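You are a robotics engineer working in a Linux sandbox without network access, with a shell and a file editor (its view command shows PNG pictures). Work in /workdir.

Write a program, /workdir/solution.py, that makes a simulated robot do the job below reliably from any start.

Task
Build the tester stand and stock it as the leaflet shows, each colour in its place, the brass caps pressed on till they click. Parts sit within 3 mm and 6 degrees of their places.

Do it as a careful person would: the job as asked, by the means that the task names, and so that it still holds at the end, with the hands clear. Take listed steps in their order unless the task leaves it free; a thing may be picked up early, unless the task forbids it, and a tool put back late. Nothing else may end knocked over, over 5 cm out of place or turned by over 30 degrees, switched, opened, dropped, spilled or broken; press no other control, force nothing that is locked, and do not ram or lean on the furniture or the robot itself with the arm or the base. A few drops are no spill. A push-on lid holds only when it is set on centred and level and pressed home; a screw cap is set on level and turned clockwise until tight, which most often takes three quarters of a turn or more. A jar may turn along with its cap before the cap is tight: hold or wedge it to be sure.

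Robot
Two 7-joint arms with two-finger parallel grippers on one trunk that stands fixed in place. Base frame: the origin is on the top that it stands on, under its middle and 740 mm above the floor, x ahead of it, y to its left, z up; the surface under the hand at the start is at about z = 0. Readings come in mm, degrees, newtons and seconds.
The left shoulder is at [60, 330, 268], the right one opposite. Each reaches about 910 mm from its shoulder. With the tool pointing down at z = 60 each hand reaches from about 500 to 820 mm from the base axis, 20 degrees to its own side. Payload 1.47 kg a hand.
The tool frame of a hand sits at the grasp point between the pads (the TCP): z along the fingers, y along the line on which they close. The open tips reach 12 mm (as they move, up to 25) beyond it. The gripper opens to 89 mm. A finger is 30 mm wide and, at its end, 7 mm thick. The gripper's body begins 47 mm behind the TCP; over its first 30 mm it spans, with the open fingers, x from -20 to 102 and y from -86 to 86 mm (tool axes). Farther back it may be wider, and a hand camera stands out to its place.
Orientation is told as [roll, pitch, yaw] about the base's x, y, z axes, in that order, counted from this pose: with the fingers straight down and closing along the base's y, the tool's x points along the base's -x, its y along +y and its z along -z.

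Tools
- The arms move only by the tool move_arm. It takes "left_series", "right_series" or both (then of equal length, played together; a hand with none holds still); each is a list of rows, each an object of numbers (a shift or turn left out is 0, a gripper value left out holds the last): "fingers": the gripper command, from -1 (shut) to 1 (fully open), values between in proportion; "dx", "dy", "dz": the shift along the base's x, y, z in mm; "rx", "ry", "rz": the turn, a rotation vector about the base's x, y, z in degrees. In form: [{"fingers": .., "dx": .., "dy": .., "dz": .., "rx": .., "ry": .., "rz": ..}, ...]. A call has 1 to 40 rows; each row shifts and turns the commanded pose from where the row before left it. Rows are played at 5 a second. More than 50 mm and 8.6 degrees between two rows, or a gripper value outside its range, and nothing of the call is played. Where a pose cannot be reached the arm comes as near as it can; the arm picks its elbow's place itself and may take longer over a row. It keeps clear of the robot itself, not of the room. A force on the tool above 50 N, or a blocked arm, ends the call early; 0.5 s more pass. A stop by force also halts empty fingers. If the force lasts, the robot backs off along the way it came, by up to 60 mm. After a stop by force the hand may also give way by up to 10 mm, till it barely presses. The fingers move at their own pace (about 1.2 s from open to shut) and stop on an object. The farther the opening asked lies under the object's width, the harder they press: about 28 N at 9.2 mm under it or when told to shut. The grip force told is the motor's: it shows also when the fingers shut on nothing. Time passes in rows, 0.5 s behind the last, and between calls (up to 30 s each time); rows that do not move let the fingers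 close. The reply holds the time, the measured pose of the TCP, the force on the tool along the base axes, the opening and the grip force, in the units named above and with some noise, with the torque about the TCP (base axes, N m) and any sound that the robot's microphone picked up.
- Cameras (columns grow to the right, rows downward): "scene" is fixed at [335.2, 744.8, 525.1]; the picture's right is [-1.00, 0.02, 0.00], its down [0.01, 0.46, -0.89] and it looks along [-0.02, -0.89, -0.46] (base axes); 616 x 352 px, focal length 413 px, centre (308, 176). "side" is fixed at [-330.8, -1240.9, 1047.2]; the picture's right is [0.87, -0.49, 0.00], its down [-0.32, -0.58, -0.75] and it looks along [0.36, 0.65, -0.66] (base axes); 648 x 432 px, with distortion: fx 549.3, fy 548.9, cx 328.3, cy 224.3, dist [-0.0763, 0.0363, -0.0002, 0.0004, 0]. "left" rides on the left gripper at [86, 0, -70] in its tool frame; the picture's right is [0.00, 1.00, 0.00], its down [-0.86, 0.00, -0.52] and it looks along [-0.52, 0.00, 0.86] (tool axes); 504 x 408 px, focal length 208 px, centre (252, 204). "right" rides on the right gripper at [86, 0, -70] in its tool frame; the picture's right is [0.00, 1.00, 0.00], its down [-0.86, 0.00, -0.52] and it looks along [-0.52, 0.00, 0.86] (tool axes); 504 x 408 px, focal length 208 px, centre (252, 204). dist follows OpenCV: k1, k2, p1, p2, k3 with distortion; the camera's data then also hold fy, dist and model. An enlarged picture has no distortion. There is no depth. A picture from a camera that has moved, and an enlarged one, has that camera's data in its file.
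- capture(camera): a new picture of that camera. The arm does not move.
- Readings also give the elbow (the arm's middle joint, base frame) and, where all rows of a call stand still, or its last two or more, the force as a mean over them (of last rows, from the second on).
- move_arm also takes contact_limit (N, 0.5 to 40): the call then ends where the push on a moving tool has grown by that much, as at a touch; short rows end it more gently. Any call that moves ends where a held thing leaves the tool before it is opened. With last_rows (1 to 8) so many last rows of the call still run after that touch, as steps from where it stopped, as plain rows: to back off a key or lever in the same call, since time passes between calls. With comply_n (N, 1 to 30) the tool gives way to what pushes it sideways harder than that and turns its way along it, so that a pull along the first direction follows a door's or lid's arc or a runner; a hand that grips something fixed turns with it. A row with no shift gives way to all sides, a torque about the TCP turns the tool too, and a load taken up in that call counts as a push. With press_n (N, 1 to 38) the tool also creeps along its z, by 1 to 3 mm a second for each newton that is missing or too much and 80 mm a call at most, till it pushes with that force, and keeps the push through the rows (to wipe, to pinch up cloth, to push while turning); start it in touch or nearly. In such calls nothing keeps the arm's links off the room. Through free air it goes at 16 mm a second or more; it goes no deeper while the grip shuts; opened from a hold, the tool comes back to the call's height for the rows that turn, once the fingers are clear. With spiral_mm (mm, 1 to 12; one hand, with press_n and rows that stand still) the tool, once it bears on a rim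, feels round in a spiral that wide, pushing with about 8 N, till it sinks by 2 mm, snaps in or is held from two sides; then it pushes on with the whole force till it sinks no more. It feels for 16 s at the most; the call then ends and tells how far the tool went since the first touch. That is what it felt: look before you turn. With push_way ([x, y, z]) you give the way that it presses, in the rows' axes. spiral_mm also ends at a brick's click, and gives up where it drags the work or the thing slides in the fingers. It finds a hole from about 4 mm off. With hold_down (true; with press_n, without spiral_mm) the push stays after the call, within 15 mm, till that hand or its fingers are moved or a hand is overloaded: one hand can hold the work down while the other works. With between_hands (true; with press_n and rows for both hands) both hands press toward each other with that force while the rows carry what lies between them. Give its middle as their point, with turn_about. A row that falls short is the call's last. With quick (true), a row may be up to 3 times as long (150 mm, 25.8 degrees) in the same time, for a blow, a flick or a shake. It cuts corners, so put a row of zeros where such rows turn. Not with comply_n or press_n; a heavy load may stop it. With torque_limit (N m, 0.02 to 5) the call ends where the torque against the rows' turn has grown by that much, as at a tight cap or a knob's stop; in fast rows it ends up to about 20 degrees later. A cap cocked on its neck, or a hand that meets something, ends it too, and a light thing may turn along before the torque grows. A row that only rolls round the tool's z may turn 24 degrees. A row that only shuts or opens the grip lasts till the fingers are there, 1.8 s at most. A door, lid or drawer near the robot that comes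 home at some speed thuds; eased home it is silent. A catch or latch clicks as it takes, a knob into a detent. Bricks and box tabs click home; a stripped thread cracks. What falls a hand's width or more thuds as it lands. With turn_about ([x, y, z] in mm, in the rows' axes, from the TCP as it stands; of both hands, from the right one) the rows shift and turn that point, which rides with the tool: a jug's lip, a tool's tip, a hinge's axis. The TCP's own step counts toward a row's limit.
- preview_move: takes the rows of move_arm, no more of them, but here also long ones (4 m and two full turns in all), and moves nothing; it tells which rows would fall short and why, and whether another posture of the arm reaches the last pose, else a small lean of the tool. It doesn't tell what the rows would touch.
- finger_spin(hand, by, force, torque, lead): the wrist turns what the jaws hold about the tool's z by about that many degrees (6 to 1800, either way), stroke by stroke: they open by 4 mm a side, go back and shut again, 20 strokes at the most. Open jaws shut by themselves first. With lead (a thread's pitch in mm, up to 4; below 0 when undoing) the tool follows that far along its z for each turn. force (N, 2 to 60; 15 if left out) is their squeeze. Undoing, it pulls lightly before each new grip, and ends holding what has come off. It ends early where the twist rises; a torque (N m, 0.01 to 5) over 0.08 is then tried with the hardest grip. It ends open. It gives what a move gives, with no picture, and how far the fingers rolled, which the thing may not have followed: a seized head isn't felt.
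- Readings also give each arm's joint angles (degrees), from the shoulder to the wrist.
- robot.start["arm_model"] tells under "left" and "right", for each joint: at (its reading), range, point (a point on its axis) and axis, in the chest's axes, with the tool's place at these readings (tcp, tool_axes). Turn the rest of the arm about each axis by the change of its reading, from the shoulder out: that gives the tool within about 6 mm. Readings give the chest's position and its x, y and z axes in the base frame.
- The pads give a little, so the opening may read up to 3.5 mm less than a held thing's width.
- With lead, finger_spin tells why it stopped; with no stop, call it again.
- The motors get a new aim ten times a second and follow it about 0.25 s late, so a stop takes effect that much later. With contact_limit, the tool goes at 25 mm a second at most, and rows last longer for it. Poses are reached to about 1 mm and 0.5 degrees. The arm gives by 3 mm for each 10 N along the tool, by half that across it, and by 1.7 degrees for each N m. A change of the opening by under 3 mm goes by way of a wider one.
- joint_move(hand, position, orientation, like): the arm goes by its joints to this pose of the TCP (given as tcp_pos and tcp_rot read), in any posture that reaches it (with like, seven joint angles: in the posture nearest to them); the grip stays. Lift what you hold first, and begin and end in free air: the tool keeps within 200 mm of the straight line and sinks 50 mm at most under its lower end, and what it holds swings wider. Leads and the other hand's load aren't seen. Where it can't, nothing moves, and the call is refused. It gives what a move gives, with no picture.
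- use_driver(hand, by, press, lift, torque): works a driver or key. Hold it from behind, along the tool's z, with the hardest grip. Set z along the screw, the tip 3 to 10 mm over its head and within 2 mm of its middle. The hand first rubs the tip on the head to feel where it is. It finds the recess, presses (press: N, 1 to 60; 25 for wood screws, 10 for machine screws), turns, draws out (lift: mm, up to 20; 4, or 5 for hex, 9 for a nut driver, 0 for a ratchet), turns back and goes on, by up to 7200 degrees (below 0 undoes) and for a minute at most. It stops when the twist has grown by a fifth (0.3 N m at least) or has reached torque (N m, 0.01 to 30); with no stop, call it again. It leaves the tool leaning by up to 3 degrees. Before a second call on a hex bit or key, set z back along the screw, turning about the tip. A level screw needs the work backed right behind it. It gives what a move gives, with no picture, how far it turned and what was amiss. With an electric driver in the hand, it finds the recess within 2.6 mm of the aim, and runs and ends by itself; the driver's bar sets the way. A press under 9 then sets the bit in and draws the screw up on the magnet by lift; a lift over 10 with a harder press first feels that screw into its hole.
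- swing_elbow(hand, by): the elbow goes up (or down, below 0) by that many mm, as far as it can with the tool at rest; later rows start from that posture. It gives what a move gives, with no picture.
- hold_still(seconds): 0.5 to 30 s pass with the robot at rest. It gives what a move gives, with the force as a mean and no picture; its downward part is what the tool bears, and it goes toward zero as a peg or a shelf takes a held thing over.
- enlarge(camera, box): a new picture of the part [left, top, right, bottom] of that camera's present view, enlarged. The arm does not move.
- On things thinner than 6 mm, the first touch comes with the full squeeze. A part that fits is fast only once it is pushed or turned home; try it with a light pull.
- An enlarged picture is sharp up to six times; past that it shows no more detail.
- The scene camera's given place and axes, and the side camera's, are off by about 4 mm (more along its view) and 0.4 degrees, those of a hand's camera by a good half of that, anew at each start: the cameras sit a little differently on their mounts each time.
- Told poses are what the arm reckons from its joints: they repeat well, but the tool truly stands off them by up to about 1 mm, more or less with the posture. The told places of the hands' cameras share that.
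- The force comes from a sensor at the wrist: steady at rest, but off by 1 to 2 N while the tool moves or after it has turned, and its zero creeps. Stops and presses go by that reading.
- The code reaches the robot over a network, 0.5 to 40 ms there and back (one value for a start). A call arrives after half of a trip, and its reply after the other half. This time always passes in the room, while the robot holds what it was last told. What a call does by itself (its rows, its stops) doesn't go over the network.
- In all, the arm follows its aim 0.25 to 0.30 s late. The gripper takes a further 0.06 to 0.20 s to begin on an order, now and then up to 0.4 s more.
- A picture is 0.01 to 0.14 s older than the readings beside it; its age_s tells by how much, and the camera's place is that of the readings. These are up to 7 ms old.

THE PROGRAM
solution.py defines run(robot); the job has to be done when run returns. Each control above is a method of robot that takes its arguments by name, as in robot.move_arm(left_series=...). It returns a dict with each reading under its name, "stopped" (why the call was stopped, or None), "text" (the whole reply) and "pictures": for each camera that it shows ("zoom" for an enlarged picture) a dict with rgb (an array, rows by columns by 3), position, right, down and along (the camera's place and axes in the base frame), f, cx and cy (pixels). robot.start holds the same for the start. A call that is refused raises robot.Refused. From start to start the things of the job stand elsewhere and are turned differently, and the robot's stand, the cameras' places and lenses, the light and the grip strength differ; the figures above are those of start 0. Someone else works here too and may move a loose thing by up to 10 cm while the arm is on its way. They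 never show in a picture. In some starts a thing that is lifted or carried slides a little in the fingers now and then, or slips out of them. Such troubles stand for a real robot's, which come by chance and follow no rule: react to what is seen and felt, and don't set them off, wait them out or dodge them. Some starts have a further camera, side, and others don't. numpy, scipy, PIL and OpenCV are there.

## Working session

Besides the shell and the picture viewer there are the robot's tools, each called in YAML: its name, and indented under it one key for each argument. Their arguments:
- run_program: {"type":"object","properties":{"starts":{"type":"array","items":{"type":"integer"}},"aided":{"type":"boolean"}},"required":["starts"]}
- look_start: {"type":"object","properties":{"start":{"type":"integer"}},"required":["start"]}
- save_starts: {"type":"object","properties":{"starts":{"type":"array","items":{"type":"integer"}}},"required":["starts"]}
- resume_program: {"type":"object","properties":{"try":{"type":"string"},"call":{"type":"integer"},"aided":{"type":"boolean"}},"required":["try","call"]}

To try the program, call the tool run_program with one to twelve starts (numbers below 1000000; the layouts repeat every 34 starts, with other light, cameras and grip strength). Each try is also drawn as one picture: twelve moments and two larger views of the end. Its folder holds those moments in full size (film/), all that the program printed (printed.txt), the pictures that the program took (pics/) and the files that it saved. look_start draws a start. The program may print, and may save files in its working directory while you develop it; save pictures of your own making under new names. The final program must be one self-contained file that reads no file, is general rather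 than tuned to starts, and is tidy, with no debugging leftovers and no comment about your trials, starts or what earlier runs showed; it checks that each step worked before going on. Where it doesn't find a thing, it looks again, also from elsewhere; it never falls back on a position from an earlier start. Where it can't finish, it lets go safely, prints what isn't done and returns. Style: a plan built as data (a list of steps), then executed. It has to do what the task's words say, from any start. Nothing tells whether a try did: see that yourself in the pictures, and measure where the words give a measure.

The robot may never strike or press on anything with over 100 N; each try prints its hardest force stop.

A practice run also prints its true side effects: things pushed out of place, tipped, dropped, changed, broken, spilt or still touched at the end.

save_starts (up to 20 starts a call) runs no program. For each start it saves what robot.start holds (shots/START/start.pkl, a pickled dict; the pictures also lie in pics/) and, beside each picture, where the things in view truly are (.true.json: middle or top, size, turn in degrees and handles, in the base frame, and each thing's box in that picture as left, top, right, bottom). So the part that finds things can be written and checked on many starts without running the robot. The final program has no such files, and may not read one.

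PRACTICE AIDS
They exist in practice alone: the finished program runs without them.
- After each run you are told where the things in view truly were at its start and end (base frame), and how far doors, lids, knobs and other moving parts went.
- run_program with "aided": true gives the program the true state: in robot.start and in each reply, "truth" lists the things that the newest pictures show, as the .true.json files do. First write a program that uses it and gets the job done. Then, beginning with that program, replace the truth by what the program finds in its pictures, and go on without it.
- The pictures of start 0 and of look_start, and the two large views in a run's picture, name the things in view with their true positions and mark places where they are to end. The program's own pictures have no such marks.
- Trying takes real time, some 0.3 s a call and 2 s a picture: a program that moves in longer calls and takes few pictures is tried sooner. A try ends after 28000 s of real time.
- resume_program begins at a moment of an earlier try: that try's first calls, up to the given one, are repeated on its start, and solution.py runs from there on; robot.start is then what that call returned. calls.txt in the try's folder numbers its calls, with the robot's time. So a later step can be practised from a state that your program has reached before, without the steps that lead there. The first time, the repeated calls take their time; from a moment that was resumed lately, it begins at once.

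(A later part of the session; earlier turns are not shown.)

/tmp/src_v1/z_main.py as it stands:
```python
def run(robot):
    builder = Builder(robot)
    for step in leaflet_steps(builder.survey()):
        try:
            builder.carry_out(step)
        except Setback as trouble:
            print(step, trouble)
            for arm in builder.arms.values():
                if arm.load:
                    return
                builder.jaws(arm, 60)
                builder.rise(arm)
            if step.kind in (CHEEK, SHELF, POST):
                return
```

```bash
cd /workdir && cat src/g_grasping.py src/h_building.py src/z_main.py
```

```text
# ---------------------------------------------------------------- choosing a grasp

TILTS = (0, 15, -15, 30, -30, 45, -45, 60, -60, 75, -75, 90, -90)
PAD = 15.5
PICK_GAP, RELEASE_GAP = 16.0, 7.0

# `hold` is the part's pose in the tool frame, `part` its pose on the table.
Grasp = namedtuple("Grasp", "cost width hold")
Reach = namedtuple("Reach", "cost part joints")
Choice = namedtuple("Choice", "cost arm grasp pick place")


def grasps(kind):
    """The ways to hold a part, best first; the hand may lean about its closing line."""
    out = []
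    for grip, tilt in itertools.product(kind.grips, TILTS):
        sine, cosine = np.sin(np.radians(tilt)), np.cos(np.radians(tilt))
        ahead = (grip.reach - PAD * cosine) * np.clip(tilt / 45, -1, 1)
        tool = (turn(z=grip.across) @ shift(grip.x - ahead, 0, grip.tip + PAD * abs(sine))
                @ turn(y=tilt) @ DOWN @ shift(z=-tip_reach(grip.width)))
        out.append(Grasp(grip.cost + (tilt / 40) ** 2 + abs(tilt) / 100, grip.width, inverse(tool)))
    return sorted(out, key=lambda grasp: grasp.cost)


def alike(kind, T):
    """All poses in which the part looks as it does at T."""
    if kind.round and angle(T[:3, 2], UP) > 3:
        level = unit(np.cross(UP, T[:3, 2]))
        T = pose(T[:3, 3], np.c_[np.cross(level, T[:3, 2]), level, T[:3, 2]])
    return [T @ turn(z=twist) for twist in kind.turns]


class Planner(Finder):
    """Finds a hand, a grasp and postures that take a thing from where it is to a goal."""

    def approaches(self, thing, grasp, poses, gap):
        """Those poses of the thing at which the open hand can come straight down on it."""
        poses = np.array(poses)
        tools = np.array([shift(z=lift) @ poses @ inverse(grasp.hold) for lift in (0, 8, 25, 50, 80, 120)])
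        balls, solids = hand_balls(grasp.width + gap), self.solids(thing) + MAST + FEET + [TABLE]
        clear = room(carried(tools, balls), solids, 15.0)
        shut = room(carried(tools[0], finger_balls(grasp.width)), solids, 5.0)
        own = room(carried(np.linalg.inv(poses) @ tools, balls), thing.kind.solids, 5.0)
        free = (np.vstack([clear, shut, own]).min(0) > 1.2) & (tools[0, :, 2, 2] < -0.2)
        cost = 1.5 * ramp(clear[1:].min(0), 8, 1) + ramp(tools[0, :, 2, 2], -0.75, -0.25)
        return sorted(zip(cost[free], poses[free]), key=lambda option: option[0])

    def reach(self, arm, thing, grasp, approaches, bound):
        """The approach that suits the arm best, if it costs less than the bound."""
        body = np.vstack([hand_balls(grasp.width + PICK_GAP), carried(grasp.hold, thing.kind.balls)])
        parked = link_poses(self.other(arm).hand, PARKED)
        others = np.vstack([*link_balls(self.other(arm).hand, parked), carried(parked[-1], hand_balls(OPEN))])
        solids, best = self.solids(thing), None
        options = []
        for cost, part in approaches:
            joints = postures(arm.hand, part @ inverse(grasp.hold), 5.0)
            if len(joints):
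                costs = cost + strain(arm.hand, joints)
                order = np.argsort(costs)[:24]
                options.append((costs[order], part, joints[order]))
        for costs, part, joints in sorted(options, key=lambda option: option[0][0]):
            if costs[0] > bound:
                break
            spare = self.arm_room(arm, joints, body, solids, others).min(1)
            costs = np.where(spare > 0, costs + ramp(spare, 20, 0), np.inf)
            cost, low = costs.min(), joints[np.argmin(costs)]
            high = self.nearest_posture(arm, shift(z=110) @ part @ inverse(grasp.hold), low)
            if (cost < bound and high is not None and np.abs(high - low).max() < 45
                    and self.arm_room(arm, high, body, solids, others).min() > 0):
                best, bound = Reach(cost, part, low), cost
        return best

    def choose(self, thing, goals, options):
        """The best of the optional grasps to take the thing to one of the goals, or None."""
        best, bound = None, 16.0
        goals = [T for goal in goals for T in alike(thing.kind, goal)]
        for grasp in options:
            if grasp.cost + 1.2 > bound:
                break
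            picks = self.approaches(thing, grasp, alike(thing.kind, thing.pose), PICK_GAP)
            places = picks and self.approaches(thing, grasp, goals, RELEASE_GAP)
            for arm in self.arms.values() if places else ():
                cost = grasp.cost + 0.4 * (np.abs(self.other(arm).joints - PARKED).max() > 12)
                pick = self.reach(arm, thing, grasp, picks, bound - cost - 0.3)
                place = pick and self.reach(arm, thing, grasp, places, bound - cost - pick.cost)
                if place:
                    bound = cost + pick.cost + place.cost
                    best = Choice(bound, arm, grasp, pick, place)
        return best




# ---------------------------------------------------------------- the plan


class Step:
    """One part goes `depth` deep into its seat: a pose on the base, or on the table if `aside`."""

    def __init__(self, kind, colour, seat, depth, bearers=(), click=False, aside=False):
        self.kind, self.colour, self.seat, self.depth = kind, colour, seat, depth
        self.bearers, self.click, self.aside = bearers, click, aside
        self.thing, self.clicked, self.setbacks = None, False, 0

    def __str__(self):
        return f"{Thing(self.kind, self.colour)} at {self.seat[0, 3]:+.0f} mm"


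def leaflet_steps(colours):
    """The leaflet's steps in their order, for these colours of the columns."""
    columns = list(zip(colours, COLUMNS))
    cheeks = [Step(CHEEK, None, shift(x, 26, 10) @ turn(z=90), 16) for x in (-132, 132)]
    shelf = Step(SHELF, None, shift(0, 26, 70), 20, cheeks)
    bottles = [Step(BOTTLE, colour, shift(x, 26, 75), 15, [shelf]) for colour, x in columns]
    jars = [Step(JAR, colour, shift(x, -32, 10), 16) for colour, x in columns]
    plates = [Step(PLATE, colour, shift(x, -72, 10), 16) for colour, x in columns]
    posts = [Step(POST, None, shift(x, 70, 4), 22) for x in (-110, 110)]
    sign = Step(SIGN, None, shift(0, 70, 160), 66, posts)
    caps = [Step(CAP, None, shift(z=212) @ post.seat, 10, [post], click=True) for post in posts]
    return [*cheeks, shelf, *bottles, *jars, *plates, *posts, sign, *caps]


def misfit(kind, T, wanted):
    """How far the worst corner of the part is from where it is wanted."""
    return np.linalg.norm(apply(T, kind.corners) - apply(matched(kind, wanted, T), kind.corners), axis=1).max()


# ---------------------------------------------------------------- keeping track of the table


class Surveyor(Planner):
    """Knows the things of the job and where their seats are."""

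    def __init__(self, robot):
        super().__init__(robot)
        self.leaflet, self.base, self.rack, self.board = (Thing(kind) for kind in (LEAFLET, BASE, RACK, BOARD))
        self.layout = leaflet_steps(COLOURS)
        self.parts = [Thing(step.kind, step.colour) for step in self.layout]
        self.things = [self.base, self.leaflet, self.rack, self.board, *self.parts]
        self.parts.sort(key=lambda part: all(part.kind is not kind for kind, *_ in RACK_PLACES))

    def usual_places(self, kind):
        places = [(self.rack, T) for held, T, _ in RACK_PLACES if held is kind]
        places += [(self.base, step.seat) for step in self.layout
                   if step.kind is kind or (step.kind, kind) == (JAR, BOTTLE)]
        return [holder.pose @ T for holder, T in places if holder.pose is not None]

    def find(self, things, views):
        """Searches the views for those of the things that have no pose."""
        for thing in things:
            if thing.pose is None:
                fit = self.search(thing, views, self.usual_places(thing.kind))
                if convincing(fit):
                    thing.pose, thing.holder = fit.pose, None
                    self.track(thing, views)

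    def refresh(self, views):
        """Brings the poses up to date; what is not at its place any more is searched for."""
        for thing in self.resting():
            fit = self.near_fit(thing, views)
            if convincing(fit):
                self.settle(thing, fit.pose)
            elif refuted(fit):
                thing.pose = None
        self.find(self.things[:4] + self.parts, views)

    def handier(self, thing):
        """The arms, that one first which gets round the thing more easily."""
        return sorted(self.arms.values(), key=lambda arm: abs(np.linalg.norm(thing.middle() - SHOULDER[arm.hand]) - 450))

    def inspect(self, thing, zoom):
        """Looks at a thing and its neighbours closely, from all round."""
        views = []
        for arm in self.handier(thing):
            if len(views) < 3:
                views += self.circle(arm, thing, zoom)
        if views:
            self.refresh(views)

    def survey(self):
        """Finds everything on the table, and reads the colours of the columns off the leaflet."""
        flat, views, colours = [self.base, self.rack, self.board], [], None
        self.keep_out = [UNSEEN] + fences(-520, 520)
        for again in range(3):
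            views += self.sweep(UNSEEN_TOP + 30, bool(again))
            for arm in self.arms.values():
                arm.cast = colour_cast([arm.wide["rgb"]] + [view.rgb for view in views if view.arm is arm])
            for count in (1, 4):
                self.find(self.things[:count], views)
                self.calibrate(flat, views)
            self.find(self.parts, views)
            colours = self.leaflet.pose is not None and self.read_leaflet(self.leaflet, views)
            if colours and len(self.resting()) == len(self.things):
                break
        if not colours or self.base.pose is None:
            raise Setback("the base is not found" if colours else "the leaflet cannot be read")
        sides = [thing.middle()[1] for thing in self.resting()]
        self.keep_out = fences(min(sides) - 120, max(sides) + 120)
        for arm in reversed(self.arms.values()):
            views += self.circle(arm, min(
                (thing for thing in flat if thing.pose is not None),
                key=lambda t: abs(np.linalg.norm(t.middle() - SHOULDER[arm.hand]) - 450) - 130 * (t is self.base)))
        self.calibrate(flat, views)
        return colours

    def seat(self, step):
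        """Where the part has to end, given how the base and the bearers really stand."""
        if step.aside:
            return step.seat
        T = self.base.pose @ step.seat
        if len(step.bearers) == 1:
            bearer, = step.bearers
            drawn = self.base.pose @ bearer.seat
            return matched(bearer.kind, bearer.thing.pose, drawn) @ inverse(drawn) @ T
        if step.bearers:
            first, second = (apply(b.thing.pose, UP * b.kind.corners[:, 2].max()) for b in step.bearers)
            return pose([*(first + second)[:2] / 2, T[2, 3]]) @ turn(z=heading(second - first))
        return T

    def suited(self, step):
        return [thing for thing in self.parts if (thing.kind, thing.colour) == (step.kind, step.colour)]

    def sits(self, thing, step):
        if thing.pose is None or self.base.pose is None:
            return False
        wanted = matched(thing.kind, self.base.pose @ step.seat, thing.pose)
        off = thing.middle() - apply(wanted, thing.kind.middle)
        return np.hypot(*off[:2]) < 3 + step.seat[2, 3] / 50 and abs(off[2]) < 3 and gap(thing.pose, wanted)[1] < 6

    def undone(self, steps):
        """Notes which part sits in each seat, and gives the steps that are still to do."""
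        for thing in self.parts:
            thing.holder = None
        for step in steps:
            step.thing = next((thing for thing in self.suited(step) if self.sits(thing, step)), None)
            step.clicked &= step.thing is not None
            if step.thing:
                step.thing.holder = self.base
        return [step for step in steps if not step.thing or step.click != step.clicked]


# ---------------------------------------------------------------- building

WIGGLES = (1.0, 1.7, 2.5, 3.3)
TRIES = 8


class Builder(Surveyor):
    """Carries out the steps."""

    def pick(self, thing, choice, wary):
        """Takes the thing; looks at it on the way down, and if wary also at its neighbours."""
        arm, grasp = choice.arm, choice.grasp
        self.park(self.other(arm))
        self.hover(arm, choice.pick.part @ inverse(grasp.hold), choice.pick.joints)
        wide = [self.look(arm)] if wary else []
        for other in self.resting(thing) if wary else ():
            near = other.kind.grips and not other.holder and np.linalg.norm(other.middle() - thing.middle()) < 200
            if near and refuted(self.near_fit(other, wide)):
                raise Setback(f"the {other} is not where it was")
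        views = []
        for height in (22, 0):
            views.append(self.look(arm, thing.corners()))
            if not self.follow(thing, views):
                raise Setback(f"the {thing} is not where it was")
            part = matched(thing.kind, thing.pose, choice.pick.part)
            if misfit(thing.kind, part, choice.pick.part) > 12:
                raise Setback(f"the {thing} has moved")
            tool = part @ inverse(grasp.hold)
            self.glide(arm, shift(z=height) @ tool, 30 if height else 3,
                       width=grasp.width + PICK_GAP, contact_limit=8 if height else 5)
            if arm.tool[2, 3] > tool[2, 3] + height + 3:
                raise Setback(f"something is in the way of the {thing}")
        self.jaws(arm, 0)
        if not -3.8 < arm.width - grasp.width < 2 or arm.width < 1.5:
            raise Setback(f"the jaws missed the {thing}")
        offset = twist_between(arm.tool, arm.tool @ grasp.hold, part)
        arm.load, arm.gripped, thing.holder = thing, arm.width, None
        arm.hold = twisted(np.eye(4), offset * [1, 0, 1, 0, 1, 0])[0] @ grasp.hold
        self.rise(arm)

    def take_aim(self, arm, step, load_too):
        """Sees where the seat is, and how the load sits in the fingers; gives the tool's goal."""
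        thing = arm.load
        near = np.vstack([thing.corners(), apply(self.seat(step), thing.kind.corners)])
        views = [self.look(arm), self.look(arm, near)]
        if load_too and not self.track_load(arm, views):
            raise Setback(f"the {thing} is not seen in the fingers")
        if not step.aside and not self.track(self.base, views):
            raise Setback("the base is not where it was")
        for bearer in step.bearers:
            self.track(bearer.thing, views)
        return matched(thing.kind, self.seat(step), thing.pose) @ inverse(arm.hold)

    def line_up(self, arm, step):
        """Brings the load to just above its seat; tells whether the way there was free."""
        tool = self.take_aim(arm, step, True)
        if not self.glide(arm, shift(z=step.depth + 5) @ tool, contact_limit=5):
            return False
        tool = self.take_aim(arm, step, False)
        for _ in range(3):
            if misfit(step.kind, shift(z=arm.tool[2, 3] - tool[2, 3]) @ tool @ arm.hold, arm.load.pose) < 0.6:
                break
            self.glide(arm, shift(z=step.depth + 4) @ tool @ inverse(arm.tool) @ arm.aim, contact_limit=5)
        return True

    def sink(self, arm, step):
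        """Lowers the load into its seat, wiggling where it catches; tells whether it is home."""
        def proud():
            return arm.load.pose[2, 3] - self.seat(step)[2, 3]

        levels = np.r_[np.arange(proud(), step.depth - 4, -0.9), np.arange(step.depth - 4.5, 4, -2.8), 3, 2, 1, 0, -1]
        self.climb(arm, np.diff(levels[-41:]), contact_limit=3)
        radii, before = list(WIGGLES), step.depth - 2
        while proud() > 2.5 and (radii or proud() < before - 2):
            sinking, before = proud() < before - 2, proud()
            if sinking:
                self.push(arm, 6, int(3 + proud() / 3))
            else:
                self.wiggle(arm, radii.pop(0))
        if -3 < proud() < step.depth - 4:
            self.push(arm, 8, 4)
        if step.click and -3 < proud() < step.depth - 2:
            for force in (12, 16, 20, 25, 30, 38):
                reply = self.push(arm, force, 6)
                print("CAP", force, proud(), arm.force, reply["text"][-200:])
                if "click" in reply["text"]:
                    step.clicked = True
                    break
        print("SINK", step, "proud %.1f" % proud(), "wiggles", len(WIGGLES) - len(radii))
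        self.ease(arm)
        return abs(proud()) < 2.5 or step.clicked or step.kind in (POST, SIGN) and abs(proud()) < 7.5

    def release(self, arm):
        arm.load = None
        self.jaws(arm, arm.width + RELEASE_GAP + 1)
        self.rise(arm)

    def put(self, arm, step, reach):
        """Carries the load to the step's seat, puts it in and lets go."""
        self.hover(arm, reach.part @ inverse(arm.hold), reach.joints)
        for _ in range(4):
            if self.line_up(arm, step) and self.sink(arm, step):
                return self.release(arm)
            self.track_load(arm, [self.look(arm), self.look(arm, arm.load.corners())])
            tool = matched(step.kind, self.seat(step), arm.load.pose) @ inverse(arm.hold)
            if arm.tool[2, 3] < tool[2, 3] + step.depth - 3:
                self.glide(arm, pose([*arm.tool[:2, 3], tool[2, 3] + step.depth + 3], tool[:3, :3]), 3, contact_limit=8)
            self.rise(arm)
        raise Setback(f"the {arm.load} does not go in")

    def transfer(self, thing, step, choice):
        """Takes the thing to the step's seat. If it cannot go in, it is put back."""
        arm = choice.arm
        self.active = arm
        self.pick(thing, choice, wary=not step.setbacks)
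        origin = Step(thing.kind, thing.colour, matched(thing.kind, self.origin, choice.pick.part), 12, aside=True)
        try:
            self.put(arm, step, choice.place)
        except Setback:
            if arm.load:
                self.rise(arm)
                self.put(arm, origin, choice.pick)
            raise

    def confirm(self, arm, thing, step):
        """Checks by sight that the part stays in its seat."""
        thing.pose, thing.holder = matched(step.kind, self.seat(step), thing.pose), self.base
        views = [self.look(arm), self.look(arm, thing.corners())]
        self.track(self.base, views)
        seen = self.track(thing, views)
        print("SEEN", step, (inverse(self.base.pose) @ thing.pose)[:3, 3].round(1))
        if not (seen and self.sits(thing, step)):
            raise Setback(f"the {thing} is not seen in its seat")

    def carry_out(self, step):
        loose = [thing for thing in self.suited(step) if thing is step.thing or not thing.holder]
        for thing in loose:
            if thing.pose is not None and not thing.upright():
                self.inspect(thing, 90)
        loose = [thing for thing in loose if thing.pose is not None]
        if not loose or self.base.pose is None:
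            raise Setback("the part or the base is not found")
        choices = [(self.choose(thing, [self.seat(step)], grasps(thing.kind)), thing) for thing in loose]
        choices = [(choice, thing) for choice, thing in choices if choice]
        if not choices:
            raise Setback("no way to take it")
        choice, thing = min(choices, key=lambda option: option[0].cost)
        self.origin = thing.pose
        self.transfer(thing, step, choice)
        self.confirm(choice.arm, thing, step)

    def let_go(self, arm):
        """Frees the hand; a load is first lowered till it rests on something."""
        if arm.load:
            self.glide(arm, shift(z=-arm.load.corners()[:, 2].min() - 3) @ arm.aim, contact_limit=4)
        arm.load = None
        self.jaws(arm, max(arm.width + RELEASE_GAP + 1, 12))
        self.rise(arm)

    def recover(self, thorough):
        """Frees the hands and finds out how things stand after a setback."""
        arm = self.active
        if arm:
            self.let_go(arm)
            self.refresh([self.look(arm)])
        self.active = None
        if thorough or any(thing.pose is None for thing in (self.base, *self.parts)):
            self.refresh(self.sweep(CRUISE, True))

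    def next_step(self, undone):
        """The first step that can be done; among parts of one kind, the least troublesome."""
        ready = [step for step in undone if step.setbacks < TRIES and not set(step.bearers) & set(undone)]
        return min((step for step in ready if step.kind is ready[0].kind), key=lambda step: step.setbacks // 2, default=None)

    def build(self, steps):
        """Does the steps till a last look all round shows that they hold."""
        self.active, reviewed = None, False
        for _ in range(TRIES * len(steps)):
            step = self.next_step(self.undone(steps))
            try:
                if step:
                    reviewed = False
                    self.carry_out(step)
                elif reviewed or self.base.pose is None:
                    return
                else:
                    self.inspect(self.base, 170)
                    reviewed = True
            except Setback as trouble:
                print(f"{step}: {trouble}")
                step.setbacks += 1
                self.recover(step.setbacks > 1)


def run(robot):
    builder = Builder(robot)
    steps = leaflet_steps(builder.survey())
    builder.build(steps)
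    for arm in builder.arms.values():
        builder.park(arm)
    for step in builder.undone(steps):
        print("Not done:", step)
    for step in steps:
        if step.thing:
            print("END", step, twist_between(builder.base.pose @ step.seat, matched(step.kind, builder.base.pose @ step.seat, step.thing.pose), step.thing.pose))
```

```bash
cd /workdir && cat dev/dbg.py dev/res.py dev/mock.py dev/t6.py dev/replay.py dev/exp2.py
```

```text
# ---- development logging
import pickle as _pickle, time as _time, traceback as _tb, builtins as _b
np.set_printoptions(suppress=True, precision=1, linewidth=200)
class _D: log=None; t=0; looks=[]; calls=0
def _log(*a):
    if _D.log is None: _D.log=open('log.txt','w')
    _b.print('%4d %4.0f'%(_D.calls,_D.t),*a,file=_D.log,flush=True)
def print(*a): _log('##',*a)
def _wrap(cls,name,after=None,before=None):
    old=getattr(cls,name)
    def new(self,*a,**k):
        c=before(self,*a,**k) if before else None
        r=old(self,*a,**k)
        if after: after(self,r,c,*a,**k)
        return r
    setattr(cls,name,new)
class _Robot:
    def __init__(s,r): s.r=r; s.start=r.start; s.Refused=r.Refused
    def __getattr__(s,n):
        f=getattr(s.r,n)
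        def g(**k):
            _D.calls+=1
            try: r=f(**k)
            except s.Refused as e: _log('REFUSED',n,str(e)[:200]); raise
            _D.t=r.get('t',_D.t)
            tx=r.get('text','')
            for l in tx.split('\n'):
                if any(w in l for w in('sound','heard','click','thud','went since')): _log('   TEXT',l[:200])
            return r
        return g
def _state(m): return [(t.kind.name,t.colour,t.pose,t.holder is not None) for t in m.things]
def _look(m,v,c,arm,*a,**k):
    v.n=_D.calls
    _D.looks.append(dict(n=_D.calls,hand=arm.hand,tool=arm.tool,mount=arm.mount,cast=arm.cast,f=v.f,centre=v.centre,width=arm.width,joints={h:x.joints for h,x in m.arms.items()},other=m.other(arm).balls(),load=m.things.index(arm.load) if arm.load else None,things=_state(m)))
_wrap(Finder,'look',_look)
_names={id(v):k for k,v in dict(FLAT=FLAT,LOOSE=LOOSE,STANDING=STANDING,SEATED=SEATED,GRIPPED=GRIPPED,SLID=SLID,SLIPPED=SLIPPED).items()}
def _fit(m,f,c,thing,sights,expected,sigma,frame=None):
    fr=central(thing.kind,expected[None])[0] if frame is None else frame
    if len(sights)<5: _log('  fit',thing,[s.view.n for s in sights],'%d/%d n%d'%(100*f.edges,100*f.paint,f.count),_names.get(id(sigma),''),twist_between(fr,expected,f.pose),'' if convincing(f) else 'BAD')
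_wrap(Finder,'fit',_fit)
_wrap(Finder,"search",lambda m,f,c,thing,views,*a,**k:_log('  search',thing,f and ('%d/%d n%d'%(100*f.edges,100*f.paint,f.count),apply(f.pose,thing.kind.middle),round(angle(f.pose[:3,2],UP))),'' if convincing(f) else 'BAD'))
_wrap(Finder,'calibrate',lambda m,r,c,th,views:_log('  mounts',len(views),*[twist_between(np.eye(4),np.eye(4),a.mount).round(2).tolist() for a in m.arms.values()]))
def _play(m,r,c,arm,steps,width=None,**o):
    _log('  play',arm.hand[0],len(steps),np.sum(steps,0),'w%.1f'%arm.width,'F',arm.force,'err',np.r_[arm.tool[:3,3]-arm.aim[:3,3],rotvec(arm.tool@inverse(arm.aim))],'moved',arm.tool[:3,3]-c[:3,3],r['stopped'] or '')
_wrap(Mover,'play',_play,lambda m,arm,*a,**k:arm.tool)
_wrap(Mover,'swing',lambda m,r,c,arm,j,*a:_log('  swing',arm.hand[0],arm.joints.round().astype(int).tolist(),arm.tool[:3,3].round(),'dq %.0f'%np.abs(arm.joints-j).max()))
def _choose(m,ch,c,thing,*a,**k):
    _log('CHOOSE',thing,ch and (ch.arm.hand,'%.1f'%ch.cost,'w%g'%ch.grasp.width,'tilt %d'%round(np.degrees(np.arctan2(ch.grasp.hold[0,2],-ch.grasp.hold[2,2])))))
_wrap(Planner,'choose',_choose)
_run=run
def run(robot):
    t=_time.time()
    try: _run(_Robot(robot))
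    except Exception: _log(_tb.format_exc()); _b.print(_tb.format_exc()[-300:])
    _log('END real %.0f cpu %.0f'%(_time.time()-t,_time.process_time()))
    _pickle.dump(_D.looks,open('looks.pkl','wb'))

# ---- development: carry on from a logged look
def resumed(robot, run, n):
    import glob, types
    L={l['n']:l for l in _pickle.load(open(glob.glob(f'/workdir/runs/{run}')[0]+'/looks.pkl','rb'))}
    start=dict(robot.start); start['pictures']={h:robot.capture(camera=h)['pictures'][h] for h in HANDS}
    robot.start=start
    b=Builder(robot); l=L[n]
    for t,(k,c,T,h) in zip(b.things,l['things']): t.pose=T; t.holder=b.base if h else None
    for m in sorted(L):
        if m<=n: a=b.arms[L[m]['hand']]; a.mount,a.cast=L[m]['mount'],L[m]['cast']
    a=b.arms[l['hand']]
    if l['load'] is not None: a.load=b.things[l['load']]; a.hold=inverse(l['tool'])@a.load.pose; a.load.pose=a.tool@a.hold
    b.keep_out=fences(-760,520)
    return b,a
import sys,pickle; sys.path[:0]=['/workdir/dev','/workdir']
from lib import *
class Mock:
    class Refused(Exception): pass
    def __init__(s,n):
        s.start=pickle.load(open(f'/workdir/shots/{n}/start.pkl','rb')); s.st=dict(s.start); s.n=0; s.b=None
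    def set(s,h,q):
        T=link_poses(h,q)[-1]
        s.st[h+'_tcp_pos']=T[:3,3].tolist(); s.st[h+'_tcp_rot']=Rotation.from_matrix((T@DOWN)[:3,:3]).as_euler('xyz',degrees=True).tolist(); s.st[h+'_joint angles']=list(q); s.n+=1
        return dict(s.st)
    def joint_move(s,hand,position,orientation,like): return s.set(hand,np.array(like))
    def capture(s,camera): return dict(pictures={camera:s.start['pictures'][camera]})
    def enlarge(s,camera,box): return dict(pictures={'zoom':s.start['pictures'][camera]})
    def move_arm(s,left_series=None,right_series=None,**o):
        h='left' if left_series else 'right'; q=np.array(s.st[h+'_joint angles']); T=link_poses(h,q)[-1]
        rows=left_series or right_series; assert len(rows)<=40
        for r in rows:
            d=np.array([r.get(k,0) for k in('dx','dy','dz','rx','ry','rz')]); assert np.linalg.norm(d[:3])<=50 and np.linalg.norm(d[3:])<=8.6
            T=pose(T[:3,3]+d[:3],(turn(*d[3:])@T)[:3,:3])
            if 'fingers' in r: s.st[h+'_width']=max((r['fingers']+1)/2*OPEN,s.b.expect if s.b and r['fingers']==-1 else 0)
        if np.abs([[r.get(k,0) for k in('dx','dy','dz','rx','ry','rz')] for r in rows]).max()>0:
            Q=postures(h,T,0.5)
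            if len(Q): q=Q[np.argmin(((Q-q)**2).sum(1))]
            else: print('UNREACHABLE')
        return s.set(h,q)
from t5 import *
import lib
class B(Builder):
    def search(s,th,views):
        for w in s.W:
            if w.kind is th.kind and w.colour==th.colour and w.pose is not None and not any(t.pose is not None and t.kind is th.kind and gap(t.pose,w.pose)[0]<10 for t in s.things): return Fit(w.pose,.7,.9,100)
    def fit(s,th,sights,T,sigma,frame=None): return Fit(T,.7,.9,100)
    def calibrate(s,*a): pass
    def read_leaflet(s,*a): return COLOURS
    def pick(s,th,ch): s.expect=ch.grasp.width; super().pick(th,ch)
for n in map(int,sys.argv[1:]):
    r=Mock(n); b=B(r); r.b=b; b.W=world(n); lib.Builder=lambda r:b; t=time.process_time()
    lib.print=lambda *a: None if any(w in str(a) for w in('ends at','seen at')) or isinstance(a[0],int) else print(*a)
    lib.run(r); print(n,r.n,'calls %.0fs'%(time.process_time()-t))
from vis import *
import lib
np.set_printoptions(suppress=True,precision=1,linewidth=200)
K={k.name:k for k in (LEAFLET,BASE,RACK,BOARD,CHEEK,POST,SIGN,PLATE,SHELF,BOTTLE,JAR,CAP)}
class Run:
    def __init__(s,d):
        s.d=glob.glob(f'/workdir/runs/{d}*')[0] if not d.startswith('/') else d
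        s.L={l['n']:l for l in pickle.load(open(s.d+'/looks.pkl','rb'))}
        s.P=dict(zip(sorted(s.L),sorted((p for p in glob.glob(s.d+'/pics/*.png') if '/000_' not in p),key=lambda p:int(p.split('/')[-1].split('_')[0]))))
    def finder(s,n):
        l=s.L[n]; f=Finder.__new__(Finder); f.random=np.random.default_rng(0); f.keep_out=[]; f.arms={h:Arm(h) for h in HANDS}; f.things=[]
        for k,c,T,h in l['things']:
            t=Thing(K[k],c); t.pose=T; f.things.append(t)
        return f
    def view(s,n,f):
        l=s.L[n]; a=f.arms[l['hand']]; a.tool,a.mount,a.cast,a.width,a.joints=l['tool'],l['mount'],l['cast'],l['width'],l['joints'][l['hand']]
        a.load=f.things[l['load']] if l['load'] is not None else None
        rgb=cv2.imread(s.P[n])[:,:,::-1]
        balls=np.vstack([a.limbs(),l['other']])
        bl=placed(a.tool,hand_solids(a.width))+MAST+[block([1.8*r]*3,at) for *at,r in balls]
        return View(dict(f=l['f'],cx=l['centre'][0]+.5,cy=l['centre'][1]+.5,rgb=rgb),a,bl)
    def after(s,n):
        ks=sorted(s.L); i=ks.index(n)
        while i+1<len(ks) and ks[i+1]==ks[i]+1: i+=1
        return ks[min(i+1,len(ks)-1)]
def paint(f,v,scale=1,gain=1.4,only=None):
    im=cv2.resize(np.clip(v.rgb[:,:,::-1]*gain,0,255).astype(np.uint8),None,fx=scale,fy=scale,interpolation=cv2.INTER_CUBIC)
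    for th in only or f.things:
        if th.pose is None: continue
        m=f.sights(th,[v])[0].matches(th.kind,th.pose,2)
        if m is None: continue
        for u,w in ((v.pixels(apply(inverse(v.camera()),m.points))+0.5)*scale-0.5).round().astype(int):
            if u>=0 and w>=0: im[w:w+2,u:u+2]=(0,255,0) if th is v.arm.load else (0,0,255)
    return im
if __name__=='__main__':
    ims=[]
    for a in sys.argv[1:]:
        if '_' in a: R=Run(a); continue
        n=int(a); f=R.finder(R.after(n)); l=R.L[n]; l2=R.L[R.after(n)]
        if l['load'] is not None:
            f.things[l['load']].pose=l['tool']@inverse(l2['tool'])@f.things[l['load']].pose if l2['load']==l['load'] else l['things'][l['load']][2]
        im=paint(f,R.view(n,f)); cv2.putText(im,str(n),(3,13),0,.45,(0,255,255),1); ims.append(im)
    mont(ims,min(len(ims),3 if len(ims) in(3,5,6,9) else 4))

def run(robot):
    try: exp(_Robot(robot))
    except Exception: _log(_tb.format_exc()); _b.print(_tb.format_exc()[-600:])
    _pickle.dump(_D.looks,open('looks.pkl','wb'))
def exp(robot):
    b,arm=resumed(robot,'016_start14',85)
    step=leaflet_steps(COLOURS)[1]; thing=arm.load
    def where(): return twist_between(b.seat(step),matched(step.kind,b.seat(step),thing.pose),thing.pose)
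    def sync(): b.swing(arm,arm.joints)
    for force,o in ((3,{}),(4,dict(comply_n=3))):
      for off in ((0,1.3),(0,-1.3),(1.3,0),(-1.5,1.5),(0,2.5),(2.3,-1)):
        tool=b.measure(arm,step)
        b.glide(arm,b.seat(step)@shift(*off,19)@inverse(b.seat(step))@tool)
        a=where(); t=_D.t
        r=b.climb(arm,-np.array([0.8]*10+[2.0]*5+[0.8]*5),contact_limit=3)
        print('EXP',force,o,off,'from',a,'to',where(),bool(r['stopped']))
        for radius in (1,1.7,2.5,3.3):
            if where()[2]<12: break
            ring=np.vstack([[0,0,0],radius*spokes(8),radius*spokes(8)[:1],[0,0,0]])
            rows=np.c_[np.diff(ring,axis=0),np.zeros((10,3))]
            b.play(arm,rows,press_n=force,push_way=[0,0,-1],**o)
            print('EXP    r',radius,where(),arm.force)
        if 1<where()[2]<12:
            b.play(arm,np.zeros((6,6)),press_n=8,comply_n=2,push_way=[0,0,-1]); print('EXP    press',where(),arm.force)
        att=Rotation.from_matrix((arm.tool@DOWN)[:3,:3]).as_euler('xyz',degrees=True)
        b.read(robot.joint_move(hand=arm.hand,position=arm.tool[:3,3].tolist(),orientation=att.tolist(),like=arm.joints.tolist())); arm.aim=arm.tool
        print('EXP    synced',where(),arm.force,'%.0fs'%(_D.t-t))
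        h=arm.hold; b.climb(arm,[3,6,10,15,20]); b.measure(arm,step)
        print('EXP    slip',twist_between(shift(z=12),h,arm.hold))
```

run_program:
  starts: [2,13,14,15]

```text
start 2: the program ran to its end; ended at 2416 s after 1122 calls; force stops 0; side effects: none; picture: runs/020_start2/film.png
truly, at the start (base frame, mm): tester stand base middle [415.0, -183.0, 13.0], turned 179.0 degrees; shelf cheek middle [240.0, -395.0, 49.0], turned -90.0 degrees; forked post middle [460.0, -395.0, 120.0], turned -90.0 degrees; shelf cheek middle [325.0, -395.0, 49.0], turned -90.0 degrees; forked post middle [460.0, -340.0, 120.0], turned -90.0 degrees; bottle shelf middle [378.0, -636.0, 10.0], turned -26.0 degrees; header sign middle [345.0, -450.0, 35.0], turned 0.0 degrees; purple serum tester middle [211.0, 158.0, 57.0], turned 77.0 degrees; purple cream tester middle [118.0, 193.0, 20.0], turned -121.0 degrees; purple name plate middle [335.0, -337.0, 26.0], turned -90.0 degrees; pink serum tester middle [234.0, 262.0, 57.0], turned 72.0 degrees; pink cream tester middle [132.0, -61.0, 20.0], turned 107.0 degrees; pink name plate middle [225.0, -337.0, 26.0], turned -90.0 degrees; green serum tester middle [191.0, 90.0, 57.0], turned -29.0 degrees; green cream tester middle [429.0, 144.0, 29.0], turned 85.0 degrees; green name plate middle [390.0, -337.0, 26.0], turned -90.0 degrees
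truly, at the end (base frame, mm): tester stand base middle [415.0, -183.0, 13.0], turned 179.0 degrees; shelf cheek middle [154.0, -379.0, 6.0], turned -114.0 degrees; forked post middle [170.0, -194.0, 22.0], turned -1.0 degrees; shelf cheek middle [547.0, -211.0, 50.0], turned -1.0 degrees; forked post middle [585.0, -298.0, 8.0], turned 87.0 degrees; bottle shelf middle [378.0, -636.0, 10.0], turned -26.0 degrees; header sign middle [437.0, -254.0, 52.0], turned -2.0 degrees; purple serum tester middle [211.0, 158.0, 57.0], turned 77.0 degrees; purple cream tester middle [510.0, -153.0, 30.0], turned 59.0 degrees; purple name plate middle [510.0, -113.0, 27.0], turned -1.0 degrees; pink serum tester middle [234.0, 262.0, 57.0], turned 72.0 degrees; pink cream tester middle [447.0, -151.0, 30.0], turned 94.0 degrees; pink name plate middle [448.0, -112.0, 27.0], turned 179.0 degrees; green serum tester middle [191.0, 90.0, 57.0], turned -29.0 degrees; green cream tester middle [385.0, -151.0, 30.0], turned -147.0 degrees; green name plate middle [386.0, -111.0, 27.0], turned 179.0 degrees

start 13: the program ran to its end; ended at 5601 s after 2713 calls; force stops 0; side effects: none; picture: runs/020_start13/film.png
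truly, at the start (base frame, mm): tester stand base middle [280.0, -120.0, 13.0], turned -90.0 degrees; shelf cheek middle [240.0, -395.0, 49.0], turned -90.0 degrees; forked post middle [460.0, -395.0, 120.0], turned -90.0 degrees; shelf cheek middle [325.0, -395.0, 49.0], turned -90.0 degrees; forked post middle [460.0, -340.0, 120.0], turned -90.0 degrees; bottle shelf middle [222.0, -618.0, 10.0], turned 167.0 degrees; header sign middle [345.0, -450.0, 35.0], turned 0.0 degrees; purple serum tester middle [448.0, -35.0, 48.0], turned -140.0 degrees; purple cream tester middle [271.0, 315.0, 25.0], turned -169.0 degrees; purple name plate middle [335.0, -337.0, 26.0], turned -90.0 degrees; pink serum tester middle [360.0, 281.0, 57.0], turned -26.0 degrees; pink cream tester middle [381.0, 355.0, 20.0], turned -22.0 degrees; pink name plate middle [225.0, -337.0, 26.0], turned -90.0 degrees; green serum tester middle [237.0, 199.0, 57.0], turned -26.0 degrees; green cream tester middle [131.0, 125.0, 20.0], turned 148.0 degrees; green name plate middle [390.0, -337.0, 26.0], turned -90.0 degrees
truly, at the end (base frame, mm): tester stand base middle [283.0, -105.0, 13.0], turned -89.0 degrees; shelf cheek middle [310.0, -236.0, 50.0], turned -89.0 degrees; forked post middle [393.0, 114.0, 18.0], turned 101.0 degrees; shelf cheek middle [307.0, 28.0, 50.0], turned 91.0 degrees; forked post middle [351.0, 6.0, 121.0], turned -90.0 degrees; bottle shelf middle [308.0, -105.0, 80.0], turned 91.0 degrees; header sign middle [339.0, -133.0, 52.0], turned 90.0 degrees; purple serum tester middle [393.0, -5.0, 15.0], turned -165.0 degrees; purple cream tester middle [250.0, -12.0, 30.0], turned 44.0 degrees; purple name plate middle [209.0, -13.0, 27.0], turned 91.0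 degrees; pink serum tester middle [308.0, -74.0, 123.0], turned -85.0 degrees; pink cream tester middle [251.0, -75.0, 30.0], turned 154.0 degrees; pink name plate middle [210.0, -75.0, 27.0], turned 91.0 degrees; green serum tester middle [309.0, -135.0, 123.0], turned 100.0 degrees; green cream tester middle [251.0, -137.0, 30.0], turned 62.0 degrees; green name plate middle [211.0, -137.0, 27.0], turned -89.0 degrees

start 14: the program ran to its end; ended at 6358 s after 3397 calls; force stops 0; side effects: none; picture: runs/020_start14/film.png
truly, at the start (base frame, mm): tester stand base middle [265.0, -124.0, 13.0], turned -92.0 degrees; shelf cheek middle [240.0, -395.0, 49.0], turned -90.0 degrees; forked post middle [460.0, -395.0, 120.0], turned -90.0 degrees; shelf cheek middle [325.0, -395.0, 49.0], turned -90.0 degrees; forked post middle [460.0, -340.0, 120.0], turned -90.0 degrees; bottle shelf middle [406.0, -556.0, 17.0], turned 172.0 degrees; header sign middle [345.0, -450.0, 35.0], turned 0.0 degrees; purple serum tester middle [362.0, 354.0, 48.0], turned -124.0 degrees; purple cream tester middle [412.0, 175.0, 29.0], turned -117.0 degrees; purple name plate middle [335.0, -337.0, 26.0], turned -90.0 degrees; pink serum tester middle [353.0, 252.0, 57.0], turned -122.0 degrees; pink cream tester middle [333.0, 127.0, 29.0], turned -97.0 degrees; pink name plate middle [225.0, -337.0, 26.0], turned -90.0 degrees; green serum tester middle [119.0, 209.0, 48.0], turned -31.0 degrees; green cream tester middle [249.0, 367.0, 20.0], turned -136.0 degrees; green name plate middle [390.0, -337.0, 26.0], turned -90.0 degrees
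truly, at the end (base frame, mm): tester stand base middle [265.0, -124.0, 13.0], turned -92.0 degrees; shelf cheek middle [286.0, -257.0, 50.0], turned -92.0 degrees; forked post middle [243.0, 152.0, 19.0], turned -18.0 degrees; shelf cheek middle [297.0, 7.0, 50.0], turned 88.0 degrees; forked post middle [330.0, -237.0, 121.0], turned 89.0 degrees; bottle shelf middle [292.0, -126.0, 80.0], turned -92.0 degrees; header sign middle [331.0, -99.0, 52.0], turned -88.0 degrees; purple serum tester middle [296.0, -33.0, 123.0], turned -169.0 degrees; purple cream tester middle [236.0, -29.0, 30.0], turned 18.0 degrees; purple name plate middle [197.0, -28.0, 27.0], turned 88.0 degrees; pink serum tester middle [293.0, -95.0, 123.0], turned -74.0 degrees; pink cream tester middle [234.0, -92.0, 30.0], turned 179.0 degrees; pink name plate middle [195.0, -89.0, 27.0], turned 88.0 degrees; green serum tester middle [291.0, -157.0, 123.0], turned 24.0 degrees; green cream tester middle [232.0, -154.0, 30.0], turned 17.0 degrees; green name plate middle [192.0, -152.0, 27.0], turned -92.0 degrees

start 15: the program ran to its end; ended at 445 s after 275 calls; force stops 0; side effects: none; picture: runs/020_start15/film.png
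truly, at the start (base frame, mm): tester stand base middle [280.0, -20.0, 13.0], turned -90.0 degrees; shelf cheek middle [240.0, -295.0, 49.0], turned -90.0 degrees; forked post middle [460.0, -295.0, 120.0], turned -90.0 degrees; shelf cheek middle [325.0, -295.0, 49.0], turned -90.0 degrees; forked post middle [460.0, -240.0, 120.0], turned -90.0 degrees; bottle shelf middle [420.0, -447.0, 19.0], turned -160.0 degrees; header sign middle [345.0, -350.0, 35.0], turned 0.0 degrees; purple serum tester middle [117.0, 95.0, 48.0], turned 15.0 degrees; purple cream tester middle [327.0, 355.0, 29.0], turned -110.0 degrees; purple name plate middle [335.0, -237.0, 26.0], turned -90.0 degrees; pink serum tester middle [410.0, 247.0, 57.0], turned 117.0 degrees; pink cream tester middle [146.0, 274.0, 20.0], turned -89.0 degrees; pink name plate middle [225.0, -237.0, 26.0], turned -90.0 degrees; green serum tester middle [425.0, -31.0, 48.0], turned 133.0 degrees; green cream tester middle [318.0, 226.0, 29.0], turned -124.0 degrees; green name plate middle [390.0, -237.0, 26.0], turned -90.0 degrees
truly, at the end (base frame, mm): tester stand base middle [280.0, -20.0, 13.0], turned -90.0 degrees; shelf cheek middle [306.0, -152.0, 50.0], turned -90.0 degrees; forked post middle [460.0, -295.0, 120.0], turned -90.0 degrees; shelf cheek middle [306.0, 112.0, 50.0], turned 90.0 degrees; forked post middle [460.0, -240.0, 120.0], turned -90.0 degrees; bottle shelf middle [425.0, -446.0, 19.0], turned -160.0 degrees; header sign middle [345.0, -350.0, 35.0], turned 0.0 degrees; purple serum tester middle [117.0, 95.0, 48.0], turned 15.0 degrees; purple cream tester middle [327.0, 355.0, 29.0], turned -110.0 degrees; purple name plate middle [335.0, -237.0, 26.0], turned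 -90.0 degrees; pink serum tester middle [410.0, 247.0, 57.0], turned 117.0 degrees; pink cream tester middle [146.0, 274.0, 20.0], turned -89.0 degrees; pink name plate middle [225.0, -237.0, 26.0], turned -90.0 degrees; green serum tester middle [425.0, -31.0, 48.0], turned 133.0 degrees; green cream tester middle [318.0, 226.0, 29.0], turned -124.0 degrees; green name plate middle [390.0, -237.0, 26.0], turned -90.0 degrees
.move_arm(**{f"{arm.hand}_series": rows}, **options))
  File "solution.py", line 966, in read
    arm.check_load()
    ~~~~~~~~~~~~~~^^
  File "solution.py", line 938, in check_load
    raise Setback(f"the {thing} slipped out of the fingers")
<run_path>.Setback: the shelf slipped out of the fingers
```

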